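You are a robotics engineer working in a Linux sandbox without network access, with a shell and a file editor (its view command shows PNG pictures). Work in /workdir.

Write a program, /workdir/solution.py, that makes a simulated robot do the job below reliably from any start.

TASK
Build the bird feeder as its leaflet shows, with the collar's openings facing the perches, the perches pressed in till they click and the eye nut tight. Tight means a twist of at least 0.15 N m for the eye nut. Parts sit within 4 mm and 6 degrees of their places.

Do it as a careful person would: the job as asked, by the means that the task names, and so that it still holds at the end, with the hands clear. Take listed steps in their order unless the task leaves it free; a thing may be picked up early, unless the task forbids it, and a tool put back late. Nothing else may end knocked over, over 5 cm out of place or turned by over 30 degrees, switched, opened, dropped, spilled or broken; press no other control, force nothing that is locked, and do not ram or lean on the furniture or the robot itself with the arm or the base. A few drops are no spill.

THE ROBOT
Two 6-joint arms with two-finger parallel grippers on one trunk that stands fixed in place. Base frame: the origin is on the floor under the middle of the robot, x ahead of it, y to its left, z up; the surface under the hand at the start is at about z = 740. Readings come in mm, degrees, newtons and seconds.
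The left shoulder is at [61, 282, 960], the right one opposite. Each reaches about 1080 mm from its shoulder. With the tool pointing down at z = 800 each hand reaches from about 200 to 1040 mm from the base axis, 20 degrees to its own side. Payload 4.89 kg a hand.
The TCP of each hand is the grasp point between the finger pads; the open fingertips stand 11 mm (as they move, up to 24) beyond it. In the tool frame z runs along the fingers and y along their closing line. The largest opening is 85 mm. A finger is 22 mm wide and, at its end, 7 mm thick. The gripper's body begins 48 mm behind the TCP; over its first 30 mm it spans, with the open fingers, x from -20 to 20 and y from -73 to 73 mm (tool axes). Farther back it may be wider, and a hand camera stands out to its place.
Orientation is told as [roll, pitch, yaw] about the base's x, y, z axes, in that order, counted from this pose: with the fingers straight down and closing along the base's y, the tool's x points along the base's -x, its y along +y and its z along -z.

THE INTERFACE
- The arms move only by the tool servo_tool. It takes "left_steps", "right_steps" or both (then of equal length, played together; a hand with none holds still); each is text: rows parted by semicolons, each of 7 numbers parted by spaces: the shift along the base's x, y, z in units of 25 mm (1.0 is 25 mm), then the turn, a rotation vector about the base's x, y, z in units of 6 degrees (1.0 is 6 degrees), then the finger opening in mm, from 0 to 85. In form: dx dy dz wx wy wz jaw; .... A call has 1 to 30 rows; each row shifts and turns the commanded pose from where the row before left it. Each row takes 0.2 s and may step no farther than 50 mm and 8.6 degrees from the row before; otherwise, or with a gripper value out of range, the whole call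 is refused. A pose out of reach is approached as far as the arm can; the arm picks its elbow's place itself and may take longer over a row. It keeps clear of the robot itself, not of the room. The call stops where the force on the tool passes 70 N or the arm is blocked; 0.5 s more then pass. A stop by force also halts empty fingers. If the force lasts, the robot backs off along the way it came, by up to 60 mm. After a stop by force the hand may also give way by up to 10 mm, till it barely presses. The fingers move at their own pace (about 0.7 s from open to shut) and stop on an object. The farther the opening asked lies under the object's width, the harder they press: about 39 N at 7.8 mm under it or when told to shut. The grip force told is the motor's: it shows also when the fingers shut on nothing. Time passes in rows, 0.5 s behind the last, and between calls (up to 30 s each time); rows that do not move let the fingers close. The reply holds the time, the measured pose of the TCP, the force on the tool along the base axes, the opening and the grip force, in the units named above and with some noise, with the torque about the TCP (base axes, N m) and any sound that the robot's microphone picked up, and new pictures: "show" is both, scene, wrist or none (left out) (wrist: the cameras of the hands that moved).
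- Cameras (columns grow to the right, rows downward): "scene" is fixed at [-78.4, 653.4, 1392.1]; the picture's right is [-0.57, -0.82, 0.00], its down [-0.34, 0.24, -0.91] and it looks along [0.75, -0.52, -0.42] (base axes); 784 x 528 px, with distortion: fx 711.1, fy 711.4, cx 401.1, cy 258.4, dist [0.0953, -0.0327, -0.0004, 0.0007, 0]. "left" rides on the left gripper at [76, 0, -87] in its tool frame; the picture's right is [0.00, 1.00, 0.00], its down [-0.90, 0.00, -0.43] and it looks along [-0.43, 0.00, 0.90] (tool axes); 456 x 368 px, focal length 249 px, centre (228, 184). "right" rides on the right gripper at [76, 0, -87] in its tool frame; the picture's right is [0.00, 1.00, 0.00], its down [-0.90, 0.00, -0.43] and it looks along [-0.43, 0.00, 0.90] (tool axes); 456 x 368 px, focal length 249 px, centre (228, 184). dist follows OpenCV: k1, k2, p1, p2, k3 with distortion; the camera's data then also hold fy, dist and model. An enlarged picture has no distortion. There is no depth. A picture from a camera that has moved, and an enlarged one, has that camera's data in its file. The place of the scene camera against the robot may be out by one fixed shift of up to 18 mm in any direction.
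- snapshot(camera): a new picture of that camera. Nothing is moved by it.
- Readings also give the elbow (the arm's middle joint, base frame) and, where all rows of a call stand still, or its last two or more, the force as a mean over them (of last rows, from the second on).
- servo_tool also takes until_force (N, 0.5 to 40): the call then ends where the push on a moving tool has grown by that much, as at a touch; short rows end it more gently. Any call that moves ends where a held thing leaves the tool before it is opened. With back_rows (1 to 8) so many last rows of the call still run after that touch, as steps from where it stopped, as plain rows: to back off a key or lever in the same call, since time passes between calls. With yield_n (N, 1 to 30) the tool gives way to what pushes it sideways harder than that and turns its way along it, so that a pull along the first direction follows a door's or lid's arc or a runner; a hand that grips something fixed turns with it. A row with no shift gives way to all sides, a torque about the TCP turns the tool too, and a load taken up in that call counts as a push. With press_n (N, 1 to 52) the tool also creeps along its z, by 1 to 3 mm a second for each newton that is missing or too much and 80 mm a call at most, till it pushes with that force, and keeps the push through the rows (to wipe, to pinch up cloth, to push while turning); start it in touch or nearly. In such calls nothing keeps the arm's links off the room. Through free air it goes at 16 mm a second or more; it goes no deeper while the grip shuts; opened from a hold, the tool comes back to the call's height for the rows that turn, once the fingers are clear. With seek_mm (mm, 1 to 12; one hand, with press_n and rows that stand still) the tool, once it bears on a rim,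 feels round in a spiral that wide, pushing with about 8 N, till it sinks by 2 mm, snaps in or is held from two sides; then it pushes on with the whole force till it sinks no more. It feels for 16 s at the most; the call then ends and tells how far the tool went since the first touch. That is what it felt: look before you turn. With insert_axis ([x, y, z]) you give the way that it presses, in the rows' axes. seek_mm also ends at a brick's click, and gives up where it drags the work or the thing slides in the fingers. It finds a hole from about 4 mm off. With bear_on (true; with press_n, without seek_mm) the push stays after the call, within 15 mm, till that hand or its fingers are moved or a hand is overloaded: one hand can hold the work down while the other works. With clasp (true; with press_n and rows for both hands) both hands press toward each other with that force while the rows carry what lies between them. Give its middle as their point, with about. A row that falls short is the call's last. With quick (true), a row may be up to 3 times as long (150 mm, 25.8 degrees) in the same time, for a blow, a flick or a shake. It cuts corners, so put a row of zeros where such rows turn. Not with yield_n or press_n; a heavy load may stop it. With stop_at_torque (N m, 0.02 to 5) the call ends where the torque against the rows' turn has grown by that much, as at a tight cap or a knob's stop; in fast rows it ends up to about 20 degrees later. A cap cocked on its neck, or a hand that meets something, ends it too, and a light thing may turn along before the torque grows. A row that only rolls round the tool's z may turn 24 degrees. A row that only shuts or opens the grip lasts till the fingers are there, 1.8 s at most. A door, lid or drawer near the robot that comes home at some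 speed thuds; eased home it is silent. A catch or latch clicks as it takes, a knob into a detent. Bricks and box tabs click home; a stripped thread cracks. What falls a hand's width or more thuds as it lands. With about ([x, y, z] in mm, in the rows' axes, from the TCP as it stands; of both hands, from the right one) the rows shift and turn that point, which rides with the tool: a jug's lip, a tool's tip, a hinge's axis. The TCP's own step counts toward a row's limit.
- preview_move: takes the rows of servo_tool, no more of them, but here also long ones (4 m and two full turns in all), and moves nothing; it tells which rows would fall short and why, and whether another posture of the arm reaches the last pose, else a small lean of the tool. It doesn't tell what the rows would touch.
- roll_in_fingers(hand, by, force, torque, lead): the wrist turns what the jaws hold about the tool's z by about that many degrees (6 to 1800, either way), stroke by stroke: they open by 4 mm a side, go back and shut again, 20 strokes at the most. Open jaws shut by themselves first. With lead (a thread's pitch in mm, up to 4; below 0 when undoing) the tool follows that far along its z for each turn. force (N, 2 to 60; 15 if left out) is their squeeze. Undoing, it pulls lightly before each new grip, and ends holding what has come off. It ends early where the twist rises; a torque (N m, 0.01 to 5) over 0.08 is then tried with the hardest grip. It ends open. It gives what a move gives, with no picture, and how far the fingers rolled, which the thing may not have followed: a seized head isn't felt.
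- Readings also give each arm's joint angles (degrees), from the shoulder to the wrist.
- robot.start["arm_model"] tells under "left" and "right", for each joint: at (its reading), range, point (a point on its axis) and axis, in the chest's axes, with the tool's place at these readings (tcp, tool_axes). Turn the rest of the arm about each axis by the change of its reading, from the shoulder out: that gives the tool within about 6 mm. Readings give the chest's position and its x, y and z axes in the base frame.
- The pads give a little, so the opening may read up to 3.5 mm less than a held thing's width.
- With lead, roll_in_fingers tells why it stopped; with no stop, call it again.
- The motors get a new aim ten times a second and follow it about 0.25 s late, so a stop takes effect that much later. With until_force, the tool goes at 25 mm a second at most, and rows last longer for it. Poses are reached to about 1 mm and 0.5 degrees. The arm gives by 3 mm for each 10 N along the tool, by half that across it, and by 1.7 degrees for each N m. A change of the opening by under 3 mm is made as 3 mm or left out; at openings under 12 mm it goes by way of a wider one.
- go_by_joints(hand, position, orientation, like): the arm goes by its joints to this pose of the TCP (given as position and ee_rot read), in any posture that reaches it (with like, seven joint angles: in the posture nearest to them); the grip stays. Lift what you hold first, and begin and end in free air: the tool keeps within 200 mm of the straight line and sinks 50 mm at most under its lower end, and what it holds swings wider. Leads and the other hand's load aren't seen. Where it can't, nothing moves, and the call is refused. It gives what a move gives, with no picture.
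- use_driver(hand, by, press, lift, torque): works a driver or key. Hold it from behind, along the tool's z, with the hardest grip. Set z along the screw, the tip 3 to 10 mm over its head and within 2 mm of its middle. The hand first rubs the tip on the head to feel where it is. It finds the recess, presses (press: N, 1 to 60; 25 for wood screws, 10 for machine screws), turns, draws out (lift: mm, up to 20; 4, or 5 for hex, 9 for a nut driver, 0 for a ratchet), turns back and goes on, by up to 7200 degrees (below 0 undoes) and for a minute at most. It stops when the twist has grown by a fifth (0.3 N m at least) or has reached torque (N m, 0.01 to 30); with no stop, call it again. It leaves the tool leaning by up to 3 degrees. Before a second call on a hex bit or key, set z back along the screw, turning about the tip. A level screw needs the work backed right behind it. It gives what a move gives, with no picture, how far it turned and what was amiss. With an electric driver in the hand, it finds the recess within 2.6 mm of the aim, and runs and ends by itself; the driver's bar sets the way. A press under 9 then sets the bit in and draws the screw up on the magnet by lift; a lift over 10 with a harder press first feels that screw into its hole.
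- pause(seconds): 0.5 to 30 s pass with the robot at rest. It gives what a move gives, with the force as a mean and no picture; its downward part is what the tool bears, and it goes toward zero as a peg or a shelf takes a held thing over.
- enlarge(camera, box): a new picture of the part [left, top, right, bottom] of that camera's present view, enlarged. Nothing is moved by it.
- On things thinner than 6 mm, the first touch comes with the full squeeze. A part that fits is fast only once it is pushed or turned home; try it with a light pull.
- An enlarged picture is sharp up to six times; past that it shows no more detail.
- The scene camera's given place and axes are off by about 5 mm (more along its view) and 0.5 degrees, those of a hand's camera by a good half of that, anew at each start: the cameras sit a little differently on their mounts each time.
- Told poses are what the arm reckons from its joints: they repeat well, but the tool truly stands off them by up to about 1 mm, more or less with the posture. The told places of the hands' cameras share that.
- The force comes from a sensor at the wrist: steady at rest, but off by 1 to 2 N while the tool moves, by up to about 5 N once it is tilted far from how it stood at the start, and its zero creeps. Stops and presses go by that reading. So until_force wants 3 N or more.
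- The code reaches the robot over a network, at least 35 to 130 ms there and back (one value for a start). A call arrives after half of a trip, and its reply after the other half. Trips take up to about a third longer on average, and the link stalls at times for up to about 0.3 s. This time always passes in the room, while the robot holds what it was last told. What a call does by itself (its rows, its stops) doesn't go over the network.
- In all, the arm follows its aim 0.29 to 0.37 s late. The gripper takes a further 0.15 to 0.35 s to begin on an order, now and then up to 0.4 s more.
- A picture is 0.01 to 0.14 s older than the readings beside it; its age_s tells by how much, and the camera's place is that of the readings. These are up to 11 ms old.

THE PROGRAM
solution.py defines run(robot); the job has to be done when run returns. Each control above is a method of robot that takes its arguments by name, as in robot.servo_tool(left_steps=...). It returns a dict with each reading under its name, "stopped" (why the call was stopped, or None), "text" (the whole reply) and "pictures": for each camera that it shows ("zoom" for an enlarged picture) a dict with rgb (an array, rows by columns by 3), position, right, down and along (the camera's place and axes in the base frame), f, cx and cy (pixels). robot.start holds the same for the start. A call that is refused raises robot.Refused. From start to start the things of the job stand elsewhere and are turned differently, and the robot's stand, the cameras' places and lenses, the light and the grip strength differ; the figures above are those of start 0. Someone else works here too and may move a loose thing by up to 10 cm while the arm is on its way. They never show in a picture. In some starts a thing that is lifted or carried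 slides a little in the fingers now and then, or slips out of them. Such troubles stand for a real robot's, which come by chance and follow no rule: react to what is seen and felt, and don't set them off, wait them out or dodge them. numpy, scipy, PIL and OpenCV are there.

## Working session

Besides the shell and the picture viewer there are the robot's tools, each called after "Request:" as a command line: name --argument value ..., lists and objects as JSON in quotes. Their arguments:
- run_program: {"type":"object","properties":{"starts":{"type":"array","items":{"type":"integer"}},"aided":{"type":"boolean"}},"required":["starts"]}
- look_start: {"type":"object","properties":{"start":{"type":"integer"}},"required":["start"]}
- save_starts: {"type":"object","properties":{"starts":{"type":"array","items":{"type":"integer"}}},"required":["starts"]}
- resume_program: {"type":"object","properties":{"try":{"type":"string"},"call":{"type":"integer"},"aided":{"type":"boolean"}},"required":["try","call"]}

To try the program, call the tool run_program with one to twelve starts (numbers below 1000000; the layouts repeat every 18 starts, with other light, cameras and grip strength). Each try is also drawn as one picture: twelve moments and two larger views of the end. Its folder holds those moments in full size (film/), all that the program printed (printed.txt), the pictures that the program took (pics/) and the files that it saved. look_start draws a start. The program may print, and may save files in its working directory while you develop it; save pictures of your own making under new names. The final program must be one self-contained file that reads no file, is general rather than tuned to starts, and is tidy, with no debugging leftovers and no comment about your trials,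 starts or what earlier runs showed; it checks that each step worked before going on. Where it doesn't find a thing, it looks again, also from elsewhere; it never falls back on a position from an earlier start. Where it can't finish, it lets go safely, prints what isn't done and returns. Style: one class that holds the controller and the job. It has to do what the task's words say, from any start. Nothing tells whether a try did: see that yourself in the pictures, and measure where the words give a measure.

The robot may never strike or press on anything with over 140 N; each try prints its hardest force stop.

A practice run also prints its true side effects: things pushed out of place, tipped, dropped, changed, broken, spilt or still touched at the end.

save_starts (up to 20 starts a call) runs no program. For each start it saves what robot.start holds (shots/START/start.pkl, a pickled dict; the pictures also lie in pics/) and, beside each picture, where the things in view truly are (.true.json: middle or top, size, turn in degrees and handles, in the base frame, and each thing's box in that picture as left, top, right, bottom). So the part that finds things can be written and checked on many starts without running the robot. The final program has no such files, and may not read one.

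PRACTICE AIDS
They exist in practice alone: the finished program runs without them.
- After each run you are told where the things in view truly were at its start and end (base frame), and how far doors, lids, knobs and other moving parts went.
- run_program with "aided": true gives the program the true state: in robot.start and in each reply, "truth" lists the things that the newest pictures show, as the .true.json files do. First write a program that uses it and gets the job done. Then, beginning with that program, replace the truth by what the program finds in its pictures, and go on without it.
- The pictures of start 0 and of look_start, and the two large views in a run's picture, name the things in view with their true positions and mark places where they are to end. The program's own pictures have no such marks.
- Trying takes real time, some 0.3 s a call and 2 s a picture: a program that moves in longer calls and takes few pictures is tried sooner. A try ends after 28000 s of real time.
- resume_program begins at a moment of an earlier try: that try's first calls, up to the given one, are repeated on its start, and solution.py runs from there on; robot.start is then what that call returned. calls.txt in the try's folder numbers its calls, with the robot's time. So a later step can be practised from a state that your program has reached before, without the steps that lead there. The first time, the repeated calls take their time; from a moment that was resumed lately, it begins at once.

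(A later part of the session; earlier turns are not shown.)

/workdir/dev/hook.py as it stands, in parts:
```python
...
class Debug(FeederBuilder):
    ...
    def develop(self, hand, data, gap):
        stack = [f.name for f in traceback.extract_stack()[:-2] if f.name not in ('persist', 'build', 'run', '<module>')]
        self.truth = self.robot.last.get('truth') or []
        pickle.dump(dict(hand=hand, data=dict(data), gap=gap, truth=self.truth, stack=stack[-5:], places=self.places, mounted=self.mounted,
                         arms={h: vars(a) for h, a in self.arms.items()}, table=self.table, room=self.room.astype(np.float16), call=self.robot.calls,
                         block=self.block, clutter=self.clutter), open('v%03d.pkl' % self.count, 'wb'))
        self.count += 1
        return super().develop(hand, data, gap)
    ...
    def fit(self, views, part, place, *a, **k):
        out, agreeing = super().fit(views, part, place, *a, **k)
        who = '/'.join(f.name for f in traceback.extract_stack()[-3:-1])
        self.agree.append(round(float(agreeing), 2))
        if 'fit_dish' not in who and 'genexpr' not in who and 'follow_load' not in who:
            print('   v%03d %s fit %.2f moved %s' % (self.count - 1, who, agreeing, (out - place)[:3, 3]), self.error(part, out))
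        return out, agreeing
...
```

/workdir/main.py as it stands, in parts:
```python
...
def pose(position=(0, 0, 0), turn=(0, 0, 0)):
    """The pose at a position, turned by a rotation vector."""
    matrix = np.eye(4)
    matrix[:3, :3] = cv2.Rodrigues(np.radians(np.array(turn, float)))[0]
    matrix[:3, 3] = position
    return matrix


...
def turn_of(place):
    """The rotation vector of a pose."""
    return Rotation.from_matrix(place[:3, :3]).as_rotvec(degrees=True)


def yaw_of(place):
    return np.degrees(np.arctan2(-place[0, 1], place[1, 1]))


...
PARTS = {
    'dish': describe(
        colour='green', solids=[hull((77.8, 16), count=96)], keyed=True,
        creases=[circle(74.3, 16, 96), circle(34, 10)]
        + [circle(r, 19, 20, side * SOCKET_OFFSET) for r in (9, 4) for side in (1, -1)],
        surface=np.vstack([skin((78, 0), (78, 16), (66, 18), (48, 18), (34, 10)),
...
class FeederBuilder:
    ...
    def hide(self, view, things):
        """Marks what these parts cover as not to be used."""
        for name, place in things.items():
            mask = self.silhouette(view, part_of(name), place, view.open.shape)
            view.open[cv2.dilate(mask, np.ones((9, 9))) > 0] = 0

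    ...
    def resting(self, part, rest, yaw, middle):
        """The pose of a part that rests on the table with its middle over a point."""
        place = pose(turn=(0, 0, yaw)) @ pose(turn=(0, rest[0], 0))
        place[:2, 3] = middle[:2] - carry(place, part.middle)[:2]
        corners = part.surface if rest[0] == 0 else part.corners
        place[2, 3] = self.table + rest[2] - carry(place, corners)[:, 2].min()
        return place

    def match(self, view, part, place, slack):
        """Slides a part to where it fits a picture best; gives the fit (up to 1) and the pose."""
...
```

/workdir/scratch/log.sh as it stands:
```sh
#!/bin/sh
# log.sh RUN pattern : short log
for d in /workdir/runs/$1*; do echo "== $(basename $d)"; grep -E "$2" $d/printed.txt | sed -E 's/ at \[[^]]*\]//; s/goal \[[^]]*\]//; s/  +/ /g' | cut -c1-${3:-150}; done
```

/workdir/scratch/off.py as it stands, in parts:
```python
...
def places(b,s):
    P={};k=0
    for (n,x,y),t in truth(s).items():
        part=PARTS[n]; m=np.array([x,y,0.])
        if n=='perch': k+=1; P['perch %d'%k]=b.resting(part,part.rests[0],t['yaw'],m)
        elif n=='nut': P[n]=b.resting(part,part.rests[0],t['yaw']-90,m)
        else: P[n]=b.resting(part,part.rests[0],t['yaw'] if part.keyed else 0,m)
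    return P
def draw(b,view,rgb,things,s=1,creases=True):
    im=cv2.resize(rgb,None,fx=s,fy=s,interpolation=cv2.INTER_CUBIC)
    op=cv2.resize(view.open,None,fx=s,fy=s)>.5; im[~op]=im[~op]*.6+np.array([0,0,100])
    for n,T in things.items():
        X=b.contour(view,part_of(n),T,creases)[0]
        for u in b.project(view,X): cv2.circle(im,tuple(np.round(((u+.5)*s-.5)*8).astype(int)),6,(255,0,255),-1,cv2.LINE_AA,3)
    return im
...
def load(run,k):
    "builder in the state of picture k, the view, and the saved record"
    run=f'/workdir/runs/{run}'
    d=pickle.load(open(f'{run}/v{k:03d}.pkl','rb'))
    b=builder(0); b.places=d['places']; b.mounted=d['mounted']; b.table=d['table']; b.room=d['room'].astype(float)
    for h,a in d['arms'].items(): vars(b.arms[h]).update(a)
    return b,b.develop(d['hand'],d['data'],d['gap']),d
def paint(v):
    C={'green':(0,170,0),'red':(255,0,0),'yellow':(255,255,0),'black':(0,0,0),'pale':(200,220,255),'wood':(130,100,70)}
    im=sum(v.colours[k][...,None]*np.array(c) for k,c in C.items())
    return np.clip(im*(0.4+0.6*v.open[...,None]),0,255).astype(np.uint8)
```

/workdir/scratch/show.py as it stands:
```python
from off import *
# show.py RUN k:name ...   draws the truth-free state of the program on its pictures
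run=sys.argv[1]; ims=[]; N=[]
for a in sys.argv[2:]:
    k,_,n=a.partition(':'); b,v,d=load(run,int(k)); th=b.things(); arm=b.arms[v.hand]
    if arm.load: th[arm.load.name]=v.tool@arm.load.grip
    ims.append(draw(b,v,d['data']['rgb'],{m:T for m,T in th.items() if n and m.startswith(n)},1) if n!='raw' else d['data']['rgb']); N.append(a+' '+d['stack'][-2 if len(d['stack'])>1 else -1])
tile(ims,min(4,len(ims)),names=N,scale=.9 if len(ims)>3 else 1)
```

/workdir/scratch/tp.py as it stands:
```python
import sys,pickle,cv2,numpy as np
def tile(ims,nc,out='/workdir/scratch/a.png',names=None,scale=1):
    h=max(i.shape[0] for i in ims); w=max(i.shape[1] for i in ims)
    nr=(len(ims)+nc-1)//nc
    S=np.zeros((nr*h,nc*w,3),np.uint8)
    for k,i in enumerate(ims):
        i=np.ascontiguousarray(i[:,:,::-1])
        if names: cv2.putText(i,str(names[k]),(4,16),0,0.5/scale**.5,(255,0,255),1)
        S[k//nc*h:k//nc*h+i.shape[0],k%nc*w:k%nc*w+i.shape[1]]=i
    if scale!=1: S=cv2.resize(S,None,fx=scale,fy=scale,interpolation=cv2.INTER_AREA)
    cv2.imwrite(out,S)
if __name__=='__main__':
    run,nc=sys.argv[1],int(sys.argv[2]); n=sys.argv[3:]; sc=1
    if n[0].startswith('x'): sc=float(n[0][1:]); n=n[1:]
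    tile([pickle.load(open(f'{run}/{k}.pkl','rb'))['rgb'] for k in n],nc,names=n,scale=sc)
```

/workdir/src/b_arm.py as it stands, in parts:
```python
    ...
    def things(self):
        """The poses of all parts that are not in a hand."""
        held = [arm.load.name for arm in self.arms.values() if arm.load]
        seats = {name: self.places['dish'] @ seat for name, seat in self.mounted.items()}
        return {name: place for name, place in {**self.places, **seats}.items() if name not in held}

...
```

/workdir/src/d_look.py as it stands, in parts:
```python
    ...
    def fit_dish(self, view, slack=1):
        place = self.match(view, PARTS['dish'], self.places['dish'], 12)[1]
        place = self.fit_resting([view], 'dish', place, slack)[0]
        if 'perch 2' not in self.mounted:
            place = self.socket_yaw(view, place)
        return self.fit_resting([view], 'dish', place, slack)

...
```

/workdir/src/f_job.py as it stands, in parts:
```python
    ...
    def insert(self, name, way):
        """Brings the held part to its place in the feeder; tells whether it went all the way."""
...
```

View /workdir/scratch/a.png

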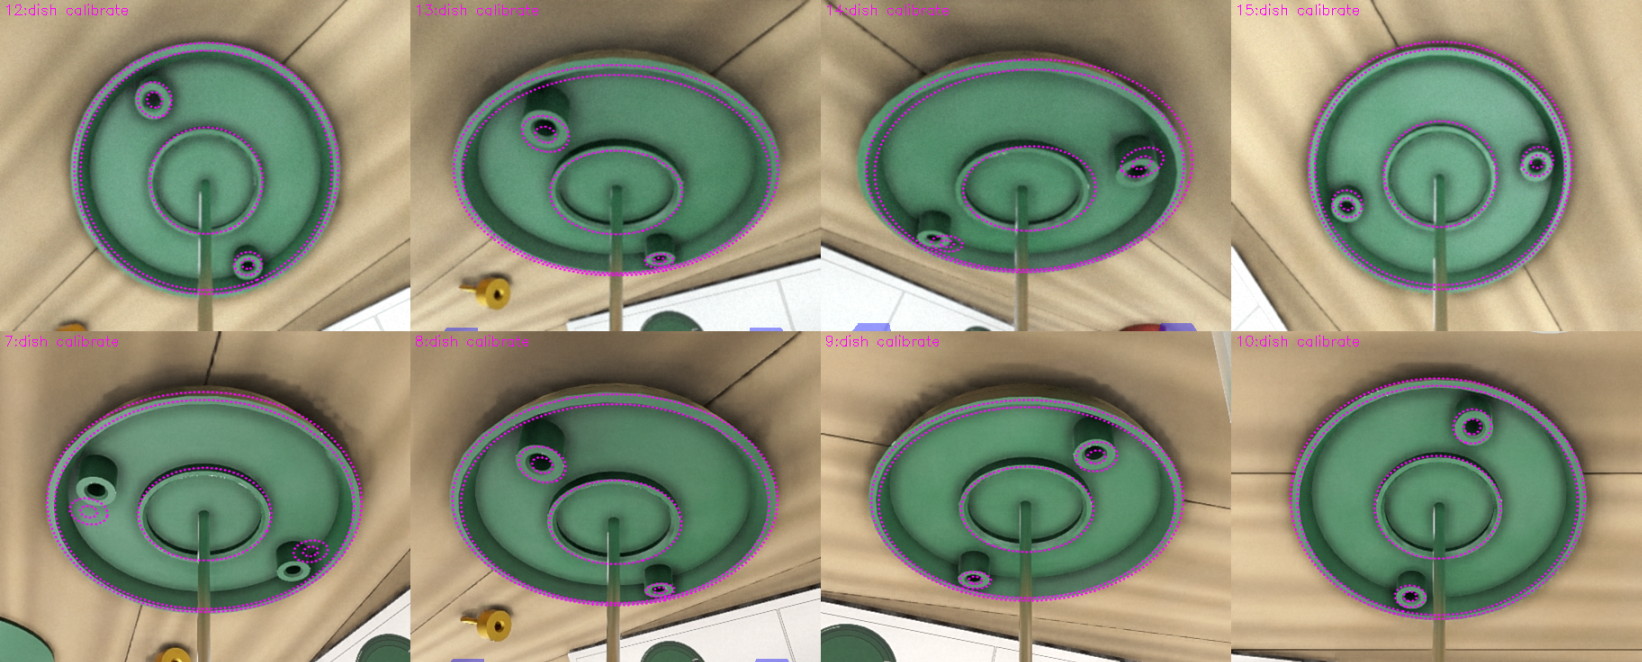

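```bash
cd /workdir/scratch && cat > t_cal2.py <<'E'
from off import *
run='019_start7'; ks=[12,13,14,15]
b,v,d=load(run,ks[0]); hand=v.hand; b.arms[hand].correction=pose(); b.table=740.
ims=[]
for k in ks:
    dd=pickle.load(open(f'/workdir/runs/{run}/v{k:03d}.pkl','rb'))
    v=b.develop(hand,dd['data'],dd['gap']); b.hide(v,{n:p for n,p in b.things().items() if n!='dish'})
    place,ag=b.fit_dish(v,6); print(k,place[:3,3],turn_of(place),'%.2f'%ag); b.places['dish']=place
    ims.append(draw(b,v,dd['data']['rgb'],{'dish':place},2))
tile(ims,2,scale=.9)
E
python3 t_cal2.py
```

```text
12 [ 917.2  -179.5   746.22] [  0.08   0.13 -16.94] 0.93
13 [ 914.78 -176.66  745.04] [ -0.81  -1.24 -11.68] 0.57
14 [ 916.84 -179.55  746.09] [  0.2    0.   -16.52] 0.86
15 [ 918.46 -177.5   746.87] [  0.25  -0.04 -16.68] 0.89
```

View /workdir/scratch/a.png

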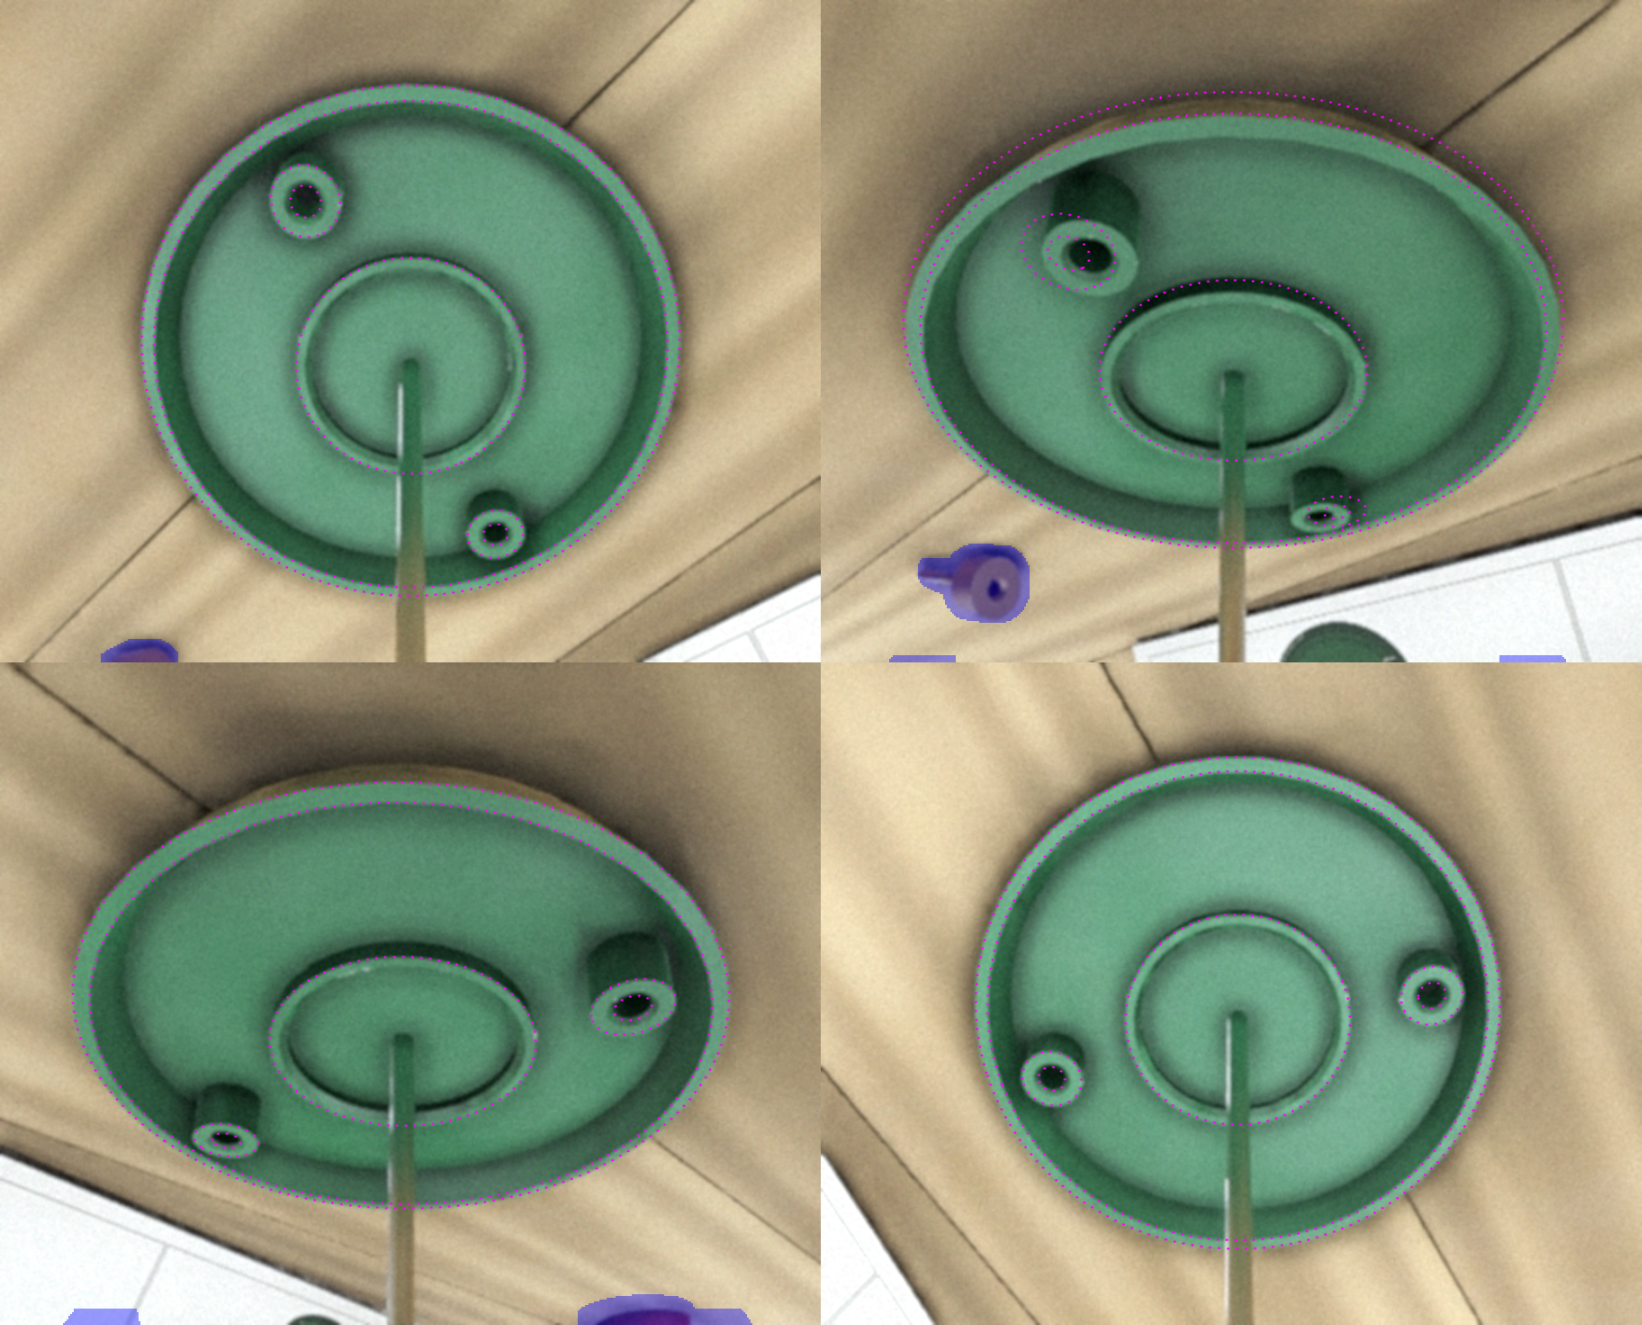

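```bash
cd /workdir/scratch && cat > t_cal3.py <<'E'
from off import *
run='019_start7'
b,v,d=load(run,13); hand=v.hand; b.arms[hand].correction=pose(); b.table=740.
ims=[paint(v)]
place=b.match(v,PARTS['dish'],b.places['dish'],12)[1]; print(place[:3,3])
place=b.resting(PARTS['dish'],(0,0,0),yaw_of(place),place[:3,3])
ims.append(draw(b,v,d['data']['rgb'],{'dish':place},1))
for ws in [(6,),(6,4,3),(6,4,3,2),(3,2,1.2,.8,.6)]:
    P,ag=b.fit([v],PARTS['dish'],place,(6,6,6,.6,.6,8),pose(),ws); print(ws,P[:3,3],turn_of(P),ag)
    ims.append(draw(b,v,d['data']['rgb'],{'dish':P},1))
tile(ims,3,scale=1.1)
E
python3 t_cal3.py
```

```text
[ 914.36 -176.    746.22]
(6,) [ 915.86 -177.65  742.56] [ -1.77  -2.17 -20.1 ] 0.07954877888669773
(6, 4, 3) [ 915.3  -177.17  743.9 ] [ -1.02  -1.59 -20.62] 0.30050938776906977
(6, 4, 3, 2) [ 915.11 -176.96  744.4 ] [ -0.91  -1.51 -20.7 ] 0.4022805281405179
(3, 2, 1.2, 0.8, 0.6) [ 914.16 -176.25  742.39] [ -1.04  -0.74 -17.52] 0.32064332863441986
```

View /workdir/scratch/a.png

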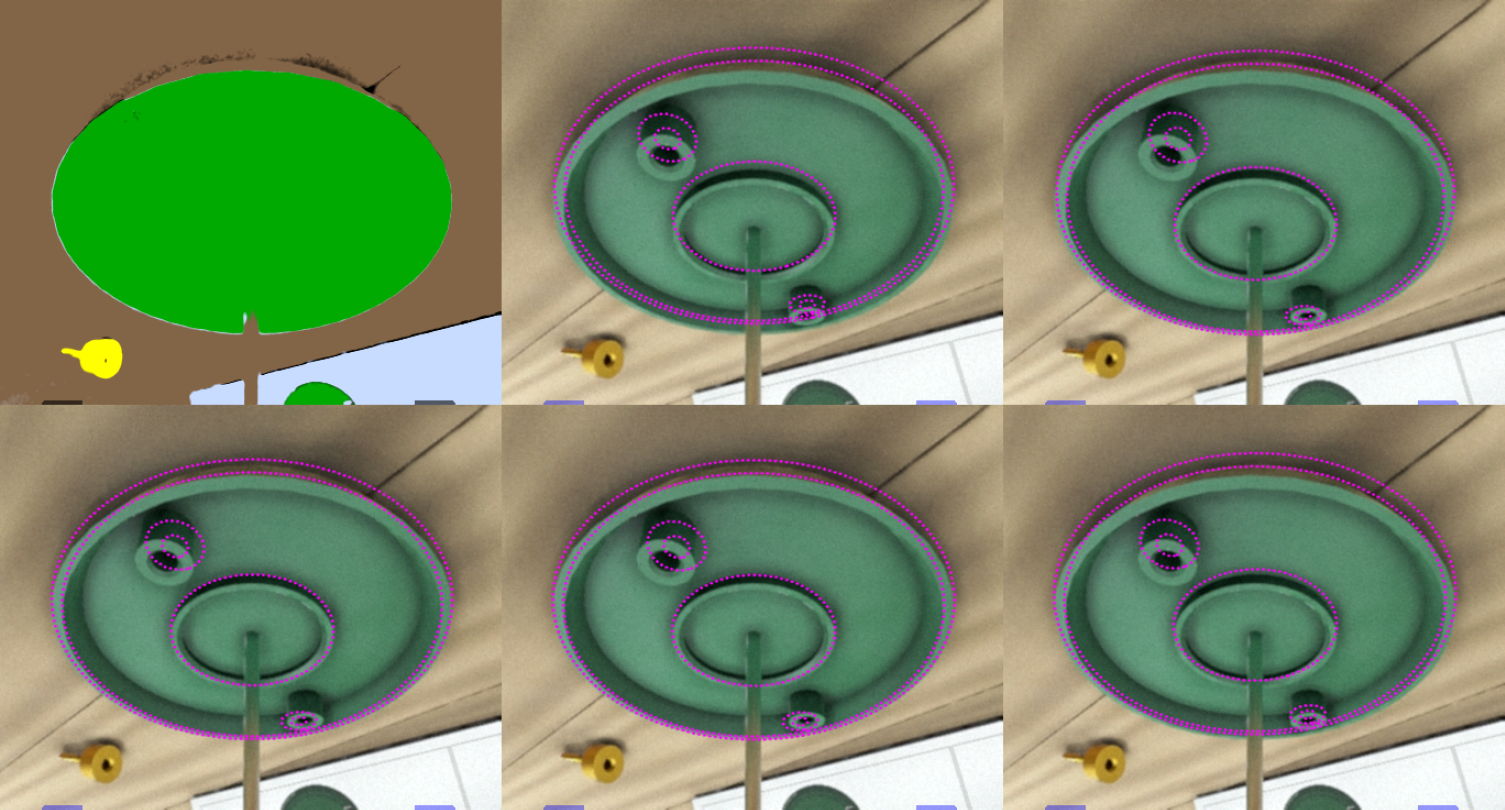

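```bash
cd /workdir/scratch && ./log.sh 018 'SLID|STOPPED|Trouble|thud' 130 | head -60; ./log.sh 019 'SLID|STOPPED|Trouble|thud' 130 | uniq -c | head -90
```

```text
== 018_start1
Trouble: the perch 2 cannot be pressed.
Trouble: the perch 2 is not to be seen.
Trouble: the perch 2 is not to be seen.
Trouble: the perch 2 is not to be seen.
Trouble: the perch 2 is not to be seen.
Trouble: the perch 2 is not to be seen.
== 018_start10
== 018_start12
Trouble: the cone is not where it was.
== 018_start5
 HEARD thud call 282
Trouble: the nut slipped out of the fingers.
Trouble: the nut slipped out of the fingers.
      1 == 019_start0
      1 Trouble: the dish is not where it was.
      9 Trouble: the dish does not look as expected.
      1 == 019_start1
      1 Trouble: the nut does not look as expected.
      1  STOPPED stopped in row 4 (right hand): the held thing left the tool; the commanded pose is now the measured one
      1 Trouble: the roof slipped out of the fingers.
      1  HEARD thud call 433
      1  STOPPED stopped in row 4 (right hand): the held thing left the tool; the commanded pose is now the measured one
      1 Trouble: the nut slipped out of the fingers.
      1  HEARD thud, thud call 434
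      9 Trouble: the dish does not look as expected.
      1 == 019_start14
      1 == 019_start16
     10 Trouble: the right hand finds no free way.
      1 == 019_start7
      4 Trouble: the views of the dish do not agree.
      1 == 019_start8
      1  STOPPED stopped in row 5 (right hand): the held thing left the tool; the commanded pose is now the measured one
      1 Trouble: the nut slipped out of the fingers.
      9 Trouble: the right hand finds no free way.
```

```bash
cd /workdir/scratch && ./log.sh 019 'INSPECT|TAKE collar|TAKE perch|CLICK|MEASURED.*collar' 150; ls ../runs/019_start1 | grep -v '^v' 
```

```text
== 019_start0
 MEASURED left collar yaw 54.1 tilt 0.2 ERR [-1.1 -0.2 -1. ] dyaw 1.1 truetilt 0
TAKE collar left cost 3.0 [ 0. -38. 0.] call 97 t 171.4
 INSPECT left [0.2 0.4 5.5] rel yaw -2.3 collar yaw -17.0 tilt 0.9 ERR [-0.1 -0.1 -0.5] dyaw 1.0 truetilt 0
TAKE perch 1 right cost 3.0 [ 0. -30. 69.1] call 131 t 228.3
 INSPECT right [57.8 0. 10.7] rel yaw 2.2 perch yaw 166.2 tilt 0.4 ERR [ 0.2 -0.1 -0.5] dyaw 0.2 truetilt 0
 CLICK
TAKE perch 2 left cost 3.9 [ 0. -30. -110.7] call 182 t 309.2
 INSPECT left [-57.7 0. 10.1] rel yaw 0.2 perch yaw 164.3 tilt 0.6 ERR [-1. 0.2 -0.9] dyaw 0.3 truetilt 0
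 CLICK
== 019_start1
 MEASURED right collar yaw -45.4 tilt 0.2 ERR [ 0.1 -1.7 -0.9] dyaw -0.4 truetilt 0
TAKE collar right cost 2.5 [ -0. -43. 45.] call 83 t 143.1
 INSPECT right [-0.5 -0.5 5.6] rel yaw 3.9 collar yaw -100.2 tilt 0.6 ERR [ 0.3 -1.2 -0.3] dyaw 1.8 truetilt 0
TAKE collar right cost 2.4 [ 0. -43. 15.] call 109 t 186.4
 INSPECT right [-0.5 -0.7 5.9] rel yaw -0.9 collar yaw -105.0 tilt 0.5 ERR [ 0.5 -1.2 -0.3] dyaw 1.0 truetilt 0
TAKE perch 1 left cost 3.7 [ 0. -38. -75.7] call 136 t 227.7
 INSPECT left [58.1 0. 11.2] rel yaw -3.5 perch yaw 72.3 tilt 0.6 ERR [-0.8 0.4 0.1] dyaw -0.7 truetilt 0
TAKE perch 1 left cost 3.2 [ 0. -38. -17.7] call 220 t 352.8
 INSPECT left [58.4 0. 11.4] rel yaw -0.1 perch yaw 75.8 tilt 0.7 ERR [-0.8 0.7 0.4] dyaw -0.2 truetilt 0
 CLICK
TAKE perch 2 left cost 5.7 [ -0. -38. -75.9] call 261 t 422.1
 INSPECT left [-58.7 0. 9.6] rel yaw 3.0 perch yaw 78.5 tilt 0.5 ERR [ 0.7 -0.4 -1.3] dyaw -0.5 truetilt 0
TAKE perch 2 left cost 8.9 [ -0. -38. -11.5] call 285 t 460.4
 INSPECT left [-58.9 0. 10. ] rel yaw 0.6 perch yaw 75.8 tilt 0.6 ERR [ 0. 0.3 -0.9] dyaw -0.2 truetilt 0
 CLICK
== 019_start14
 MEASURED left collar yaw -68.6 tilt 0.1 ERR [-1. 1.3 -1.1] dyaw 0.4 truetilt 0
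 MEASURED right collar yaw -68.9 tilt 0.2 ERR [ 0.3 -0.5 -1.2] dyaw 0.1 truetilt 0
TAKE collar right cost 2.4 [ 0. -43. 0.] call 102 t 165.7
 INSPECT right [0.3 0. 5.3] rel yaw 1.4 collar yaw -26.5 tilt 0.9 ERR [ 0.2 -1. -0.6] dyaw 1.5 truetilt 0
TAKE perch 1 right cost 2.7 [ 0. -30. 54.1] call 135 t 215.5
 INSPECT right [-57.8 -0. 10.4] rel yaw 0.0 perch yaw 152.1 tilt 0.1 ERR [ 0.2 -0.9 -0.8] dyaw 0.1 truetilt 0
 CLICK
TAKE perch 2 right cost 2.6 [ 0. -30. 54.1] call 182 t 283.4
 INSPECT right [58.6 0. 10.2] rel yaw -0.1 perch yaw 152.0 tilt 0.4 ERR [ 0.4 -1.6 -0.6] dyaw -0.0 truetilt 0
 CLICK
 INSPECT left [ 0.9 0. 166.6] rel yaw -77.5 nut yaw 73.2 tilt 1.3 ERR [-0.8 0.4 -1.7] dyaw 0.2 truetilt 0
== 019_start16
 MEASURED right collar yaw 84.1 tilt 0.2 ERR [ 0.6 -0.9 -0.5] dyaw 1.1 truetilt 0
TAKE collar right cost 2.8 [ 0. -43. -15.] call 99 t 162.9
 INSPECT right [ 0.5 -0.3 5.7] rel yaw 1.2 collar yaw 153.0 tilt 1.0 ERR [ 0.3 -0.1 -0. ] dyaw 0.0 truetilt 0
TAKE perch 1 right cost 3.0 [ 0. -30. 72.] call 133 t 214.6
 INSPECT right [-57.7 -0. 11.3] rel yaw -5.3 perch yaw 151.8 tilt 0.6 ERR [ 0.3 -0.7 0.3] dyaw -0.2 truetilt 0
TAKE perch 1 right cost 3.3 [ -0. -38. 61.8] call 227 t 340.4
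 INSPECT right [-57.9 0. 10.8] rel yaw -1.2 perch yaw 156.0 tilt 0.2 ERR [ 0.2 -1.4 -0.3] dyaw -1.0 truetilt 0
 CLICK
TAKE perch 2 right cost 5.9 [ -0. -38. 72.] call 269 t 399.6
 INSPECT right [58.5 -0. 10.2] rel yaw 0.4 perch yaw 157.7 tilt 0.3 ERR [ 0.3 -1. -0.3] dyaw -0.3 truetilt 0
 INSPECT right [58.4 0. 10.3] rel yaw 0.4 perch yaw 157.7 tilt 0.4 ERR [ 0.5 -1.2 -0.6] dyaw -0.3 truetilt 0
 INSPECT right [58.4 0. 10.4] rel yaw 0.4 perch yaw 157.6 tilt 0.4 ERR [ 0.5 -1.2 -0.5] dyaw -0.4 truetilt 0
 INSPECT right [58.5 0. 9.9] rel yaw 0.3 perch yaw 157.7 tilt 0.5 ERR [ 0.6 -1. -0.8] dyaw -0.3 truetilt 0
 INSPECT right [58.5 -0. 10.3] rel yaw 0.5 perch yaw 157.6 tilt 0.3 ERR [ 0.6 -1.1 -0.5] dyaw -0.4 truetilt 0
 INSPECT right [58.4 -0. 10.5] rel yaw 0.7 perch yaw 157.8 tilt 0.4 ERR [ 0.4 -1. -0.2] dyaw -0.2 truetilt 0
 INSPECT right [58.4 0. 10.2] rel yaw 0.3 perch yaw 157.7 tilt 0.4 ERR [ 0.5 -1.1 -0.8] dyaw -0.3 truetilt 0
 INSPECT right [58.5 0. 10.3] rel yaw 0.3 perch yaw 157.7 tilt 0.3 ERR [ 0.3 -1. -0.3] dyaw -0.3 truetilt 0
 INSPECT right [58.4 0. 10.3] rel yaw 0.3 perch yaw 157.6 tilt 0.5 ERR [ 0.3 -1.1 -0.6] dyaw -0.4 truetilt 0
 INSPECT right [58.4 0. 10.3] rel yaw 0.4 perch yaw 157.7 tilt 0.3 ERR [ 0.5 -1.1 -0.5] dyaw -0.3 truetilt 0
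== 019_start7
== 019_start8
 MEASURED right collar yaw -15.8 tilt 0.2 ERR [-0.2 0.4 -0.8] dyaw 1.2 truetilt 0
TAKE collar right cost 3.0 [ 0. -43. 15.] call 91 t 159.5
 INSPECT right [-0.8 0.8 5.6] rel yaw 0.8 collar yaw -81.8 tilt 0.7 ERR [ 0.6 0.6 -0.5] dyaw 1.2 truetilt 0
TAKE perch 1 left cost 3.1 [ -0. -30. -56.2] call 125 t 211.9
 INSPECT left [-57.9 0. 10.4] rel yaw -5.3 perch yaw 97.1 tilt 0.4 ERR [ 0.9 0.4 -0.5] dyaw 0.1 truetilt 0
TAKE perch 1 left cost 3.0 [ -0. -30. 7.1] call 221 t 341.0
 INSPECT left [-57.9 0. 11.6] rel yaw -0.1 perch yaw 102.4 tilt 0.9 ERR [ 0.7 -0. 0.5] dyaw 0.4 truetilt 0
 CLICK
TAKE perch 2 left cost 3.1 [ -0. -30. -56.3] call 264 t 408.9
 INSPECT left [58. 0. 9.6] rel yaw 0.1 perch yaw 102.6 tilt 0.5 ERR [ 1.3 0.6 -1.3] dyaw -0.4 truetilt 0
 CLICK
calls.txt
film
film.png
pics
printed.txt
solution.py
```

```bash
cd /workdir/scratch && ./log.sh 019_start16 'dish' 130 | head -24;  ./log.sh 019_start8 'dish' 130 | head -20; python3 - <<'E'
import pickle,glob
for r in ('019_start16','019_start8'):
    out=[]
    for f in sorted(glob.glob(f'/workdir/runs/{r}/v*.pkl'))[:60:3]:
        import sys; sys.path.insert(0,'/workdir')
        d=pickle.load(open(f,'rb'))
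        out+= [(f[-7:-4],t['yaw']) for t in d['truth'] if 'dish' in t['name']]
    print(r,out)
E
```

```text
== 019_start16
survey dish(868,-91)U cone(997,66)U collar(693,-6)U perch 1(829,185)U perch 2(894,163)U tube(899,-246)U top(715,92)U roof(867,-386
 v010 calibrate/calibrate fit 0.95 moved [-5.6 -1.2 -0.8] dish yaw -21.8 tilt 0.0 ERR [ 0.5 -0.3 -0.8] dyaw 0.2 truetilt 0
 v010 calibrate/calibrate fit 0.95 moved [-0. -0. -0.] dish yaw -21.8 tilt 0.0 ERR [ 0.6 -0.3 -0. ] dyaw 0.2 truetilt 0
 v015 calibrate/calibrate fit 0.91 moved [-0.1 -2.8 2.1] dish yaw -21.9 tilt 0.2 ERR [ 1.2 -1. 2.1] dyaw 0.1 truetilt 0
 v015 calibrate/calibrate fit 0.92 moved [0. 0.2 0. ] dish yaw -22.1 tilt 0.2 ERR [ 1. -0.9 0. ] dyaw -0.1 truetilt 0
 MEASURED right dish yaw -22.0 tilt 0.0 ERR [ 0.9 -0.7 0.3] dyaw 0.0 truetilt 0
TAKE dish right cost 0.5 [ 0. -30. 15.] call 52 t 84.2
 v021 take/take fit 0.96 moved [0.1 0.6 0.1] dish yaw -22.3 tilt 0.1 ERR [ 1. -0.3 0.4] dyaw -0.3 truetilt 0
 MEASURED right dish yaw -22.1 tilt 0.0 ERR [ 0.4 -0.6 0.5] dyaw -0.1 truetilt 0
 v029 follow_dish/fit_resting fit 0.91 moved [-0.2 0.1 -0. ] dish yaw -22.4 tilt 0.0 ERR [ 0.2 -0.4 -0. ] dyaw -0.4 truetilt 0
 v036 follow_dish/fit_resting fit 0.94 moved [-0.1 0.5 -0.1] dish yaw -27.2 tilt 0.0 ERR [ 0.1 0. -0.1] dyaw -5.2 truetilt 0
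 v037 follow_dish/fit_resting fit 0.89 moved [ 0.7 -0.5 0.1] dish yaw -27.4 tilt 0.0 ERR [ 0.9 -0.5 0.1] dyaw -5.4 truetilt 0
 v039 follow_dish/fit_resting fit 0.89 moved [-0.5 0. 0.3] dish yaw -28.2 tilt 0.0 ERR [ 0.3 -0.5 0.3] dyaw -6.2 truetilt 0
 v047 follow_dish/fit_resting fit 0.88 moved [-0.2 -0.5 0. ] dish yaw -28.2 tilt 0.0 ERR [ 0.2 -1. 0. ] dyaw -6.2 truetilt 0
 v048 follow_dish/fit_resting fit 0.91 moved [0.8 0.7 0.2] dish yaw -28.2 tilt 0.0 ERR [ 1. -1.3 0.2] dyaw -5.2 truetilt 0
 v050 follow_dish/fit_resting fit 0.92 moved [-0.4 0.1 0. ] dish yaw -28.5 tilt 0.0 ERR [ 0.6 -1.2 0. ] dyaw -5.5 truetilt 0
 v053 follow_dish/fit_resting fit 0.94 moved [ 1.2 -0.6 0.1] dish yaw -22.8 tilt 0.0 ERR [ 0.8 -0.8 0.1] dyaw 0.2 truetilt 0
 v055 follow_dish/fit_resting fit 0.95 moved [-0.2 -0. -0.1] dish yaw -23.0 tilt 0.0 ERR [ 0.6 -0.8 -0.1] dyaw -0.0 truetilt 0
 v063 follow_dish/fit_resting fit 0.88 moved [0.5 0.9 0.2] dish yaw -23.2 tilt 0.0 ERR [0.1 0.1 0.2] dyaw -0.2 truetilt 0
 v064 follow_dish/fit_resting fit 0.97 moved [ 0.6 -0.6 -0.1] dish yaw -23.6 tilt 0.0 ERR [ 0.7 -0.5 -0.1] dyaw -0.6 truetilt 0
 v066 follow_dish/fit_resting fit 0.97 moved [-0.3 0.2 0.5] dish yaw -23.2 tilt 0.0 ERR [ 0.4 -0.3 0.5] dyaw -0.2 truetilt 0
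 MEASURED right dish yaw -21.3 tilt 0.0 ERR [ 0.2 -0.8 0.2] dyaw 1.7 truetilt 0
 v070 follow_dish/fit_resting fit 0.97 moved [0.6 0.5 0.1] dish yaw -20.2 tilt 0.0 ERR [ 0.8 -0.3 0.1] dyaw 2.8 truetilt 0
== 019_start8
survey dish(833,-51)U cone(907,110)U collar(878,-207)U perch 1(828,239)U perch 2(769,201)U tube(973,-253)U top(681,-114)U roof(774
 v010 calibrate/calibrate fit 0.95 moved [0.3 0.5 0.3] dish yaw -77.2 tilt 0.1 ERR [1.3 0.5 0.3] dyaw -0.2 truetilt 0
 v010 calibrate/calibrate fit 0.95 moved [0. 0. 0.] dish yaw -77.2 tilt 0.1 ERR [1.3 0.5 0. ] dyaw -0.2 truetilt 0
 v015 calibrate/calibrate fit 0.94 moved [-1. -1.4 0.8] dish yaw -77.0 tilt 0.0 ERR [0.7 1.2 0.8] dyaw -0.0 truetilt 0
 v015 calibrate/calibrate fit 0.94 moved [-0. 0.2 0. ] dish yaw -77.1 tilt 0.1 ERR [0.6 1.3 0. ] dyaw -0.1 truetilt 0
 MEASURED right dish yaw -77.2 tilt 0.0 ERR [0.3 1.6 0.3] dyaw -0.2 truetilt 0
TAKE dish right cost 0.5 [ 0. -30. 15.] call 46 t 81.6
 v021 take/take fit 0.97 moved [ 0.3 -0.5 -0.1] dish yaw -77.1 tilt 0.1 ERR [0.6 1.1 0.2] dyaw -0.1 truetilt 0
 MEASURED right dish yaw -77.2 tilt 0.0 ERR [-0.4 0.7 0.3] dyaw -0.2 truetilt 0
 v029 follow_dish/fit_resting fit 0.96 moved [0.9 0. 0.1] dish yaw -79.6 tilt 0.0 ERR [0.6 0.7 0.1] dyaw -2.6 truetilt 0
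 v036 follow_dish/fit_resting fit 0.84 moved [-0.3 0. -0.1] dish yaw -82.2 tilt 0.0 ERR [ 0.3 0.7 -0.1] dyaw -5.2 truetilt 0
 v037 follow_dish/fit_resting fit 0.88 moved [-0.3 0.5 0.2] dish yaw -83.0 tilt 0.0 ERR [-0. 1.2 0.2] dyaw -6.0 truetilt 0
 v039 follow_dish/fit_resting fit 0.90 moved [ 0.1 -0.5 -0.1] dish yaw -82.6 tilt 0.0 ERR [ 0.1 0.7 -0.1] dyaw -5.6 truetilt 0
 v047 follow_dish/fit_resting fit 0.86 moved [ 0.6 -0.6 0.1] dish yaw -82.9 tilt 0.0 ERR [0.7 0.1 0.1] dyaw -5.9 truetilt 0
 v048 follow_dish/fit_resting fit 0.92 moved [ 0.5 -0.3 -0.3] dish yaw -82.0 tilt 0.0 ERR [ 1.2 -0.2 -0.3] dyaw -4.0 truetilt 0
 v050 follow_dish/fit_resting fit 0.93 moved [0. 0.2 0. ] dish yaw -82.8 tilt 0.0 ERR [1.2 0. 0. ] dyaw -4.8 truetilt 0
 v053 follow_dish/fit_resting fit 0.96 moved [ 0.2 -0.3 0.1] dish yaw -78.1 tilt 0.0 ERR [ 1.4 -0.3 0.1] dyaw -0.1 truetilt 0
 v055 follow_dish/fit_resting fit 0.97 moved [-0.2 0.5 -0.1] dish yaw -77.9 tilt 0.0 ERR [ 1.3 0.2 -0.1] dyaw 0.1 truetilt 0
 v063 follow_dish/fit_resting fit 0.99 moved [ 0.3 0. -0. ] dish yaw -78.1 tilt 0.0 ERR [ 0.6 0.2 -0. ] dyaw -0.1 truetilt 0
019_start16 [('000', 158.0), ('003', 158.0), ('006', 158.0), ('009', 158.0), ('012', 158.0), ('015', 158.0), ('018', 158.0), ('021', 158.0), ('024', 158.0), ('027', 158.0), ('030', 158.0), ('033', 158.0), ('036', 158.0), ('039', 158.0), ('042', 158.0), ('045', 158.0), ('048', 157.0), ('051', 157.0), ('054', 157.0), ('057', 157.0)]
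019_start8 [('000', -77.0), ('003', -77.0), ('006', -77.0), ('009', -77.0), ('012', -77.0), ('015', -77.0), ('018', -77.0), ('021', -77.0), ('024', -77.0), ('027', -77.0), ('030', -77.0), ('033', -77.0), ('036', -77.0), ('039', -77.0), ('042', -77.0), ('045', -77.0), ('048', -78.0), ('051', -78.0), ('054', -78.0), ('057', -78.0)]
```

```bash
cd /workdir/scratch && grep -n -A12 'nut slipped' ../runs/019_start1/printed.txt | cut -c1-170 | head -20; grep -n -B22 'dish is not where' ../runs/019_start0/printed.txt | cut -c1-150 | grep -v lower;  python3 show.py 019_start0 66:tube 67:tube 68:raw 77:dish 78:raw 79:dish 80:dish 81:dish
```

```text
163:Trouble: the nut slipped out of the fingers.
164-   at call 433 picture 110 ['mount', 'insert', 'travel', 'move', 'check_hold']
165-   HEARD thud, thud call 434
166-Trouble: the dish does not look as expected.
167-   at call 438 picture 112 ['mount', 'measure', 'measure']
168-Trouble: the dish does not look as expected.
169-   at call 443 picture 114 ['mount', 'measure', 'measure']
170-Trouble: the dish does not look as expected.
171-   at call 448 picture 116 ['mount', 'measure', 'measure']
172-Trouble: the dish does not look as expected.
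173-   at call 453 picture 118 ['mount', 'measure', 'measure']
174-Trouble: the dish does not look as expected.
175-   at call 458 picture 120 ['mount', 'measure', 'measure']
68-   v062 inspect agree [0.95, 0.94, 0.94, 0.27]
69-   INSPECT left [-57.7   0.   10.1] rel yaw 0.2 perch at [752.    5.2 768.1] yaw 164.3 tilt 0.6 ERR [-1.   0.2 -0.9] dyaw 0.3 truetilt 0
71-   HEARD snap call 216
72-   CLICK at [14.8, 0.1]
73-Fitted the perch 2.
74-   v064 measure/fit_resting fit 0.85 moved [-0.2 -0.8 -0.6] tube at [684.5 -87.1 789.4] yaw 0.0 tilt 0.1 ERR [-0.5 -0.1 -0.6] dyaw -21.0 truetilt 0
75-   MEASURED right tube at [684.5 -87.1 789.4] yaw 0.0 tilt 0.1 ERR [-0.5 -0.1 -0.6] dyaw -21.0 truetilt 0
76-TAKE tube right cost 1.8 [  0. -38.  15.] goal [807.7 -10.7 774. ] call 222 t 376.3
77-   v065 take/take fit 0.77 moved [-0.  -0.  -0.3] tube at [684.4 -87.2 789.1] yaw 0.6 tilt 0.2 ERR [-0.6 -0.2 -0.9] dyaw -20.4 truetilt 0
78-   v066 GRIP [0.65, 0.84, 0.65, 0.29, 0.26] gap 49.5 tube at [684.6 -87.5 806.7] yaw 0.0 tilt 0.1 ERR [-0.4 -0.5 -0.3] dyaw -21.0 truetilt 0
79-   v067 GRIP [0.5, 0.3, 0.36, 0.36, 0.32] gap 48.8 tube at [807.  -10.5 993.2] yaw 0.4 tilt 0.3 ERR [11.   4.5 23.2] dyaw -26.6 truetilt 15
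80-   v068 follow_dish/fit_resting fit 0.70 moved [ 1.4 -0.7 -0. ] dish at [809.1 -11.4 829. ] yaw -15.7 tilt 0.0 ERR [ 0.1 -0.4 -0. ] dyaw 0.3 trueti
88-   v069 follow_dish/fit_resting fit 0.12 moved [-0.7  1.5 -0. ] dish at [808.3  -9.9 829. ] yaw -26.1 tilt 0.0 ERR [-26.7  -4.9  -0. ] dyaw -10.1 t
89-   v070 inspect agree []
90:Trouble: the dish is not where it was.
```

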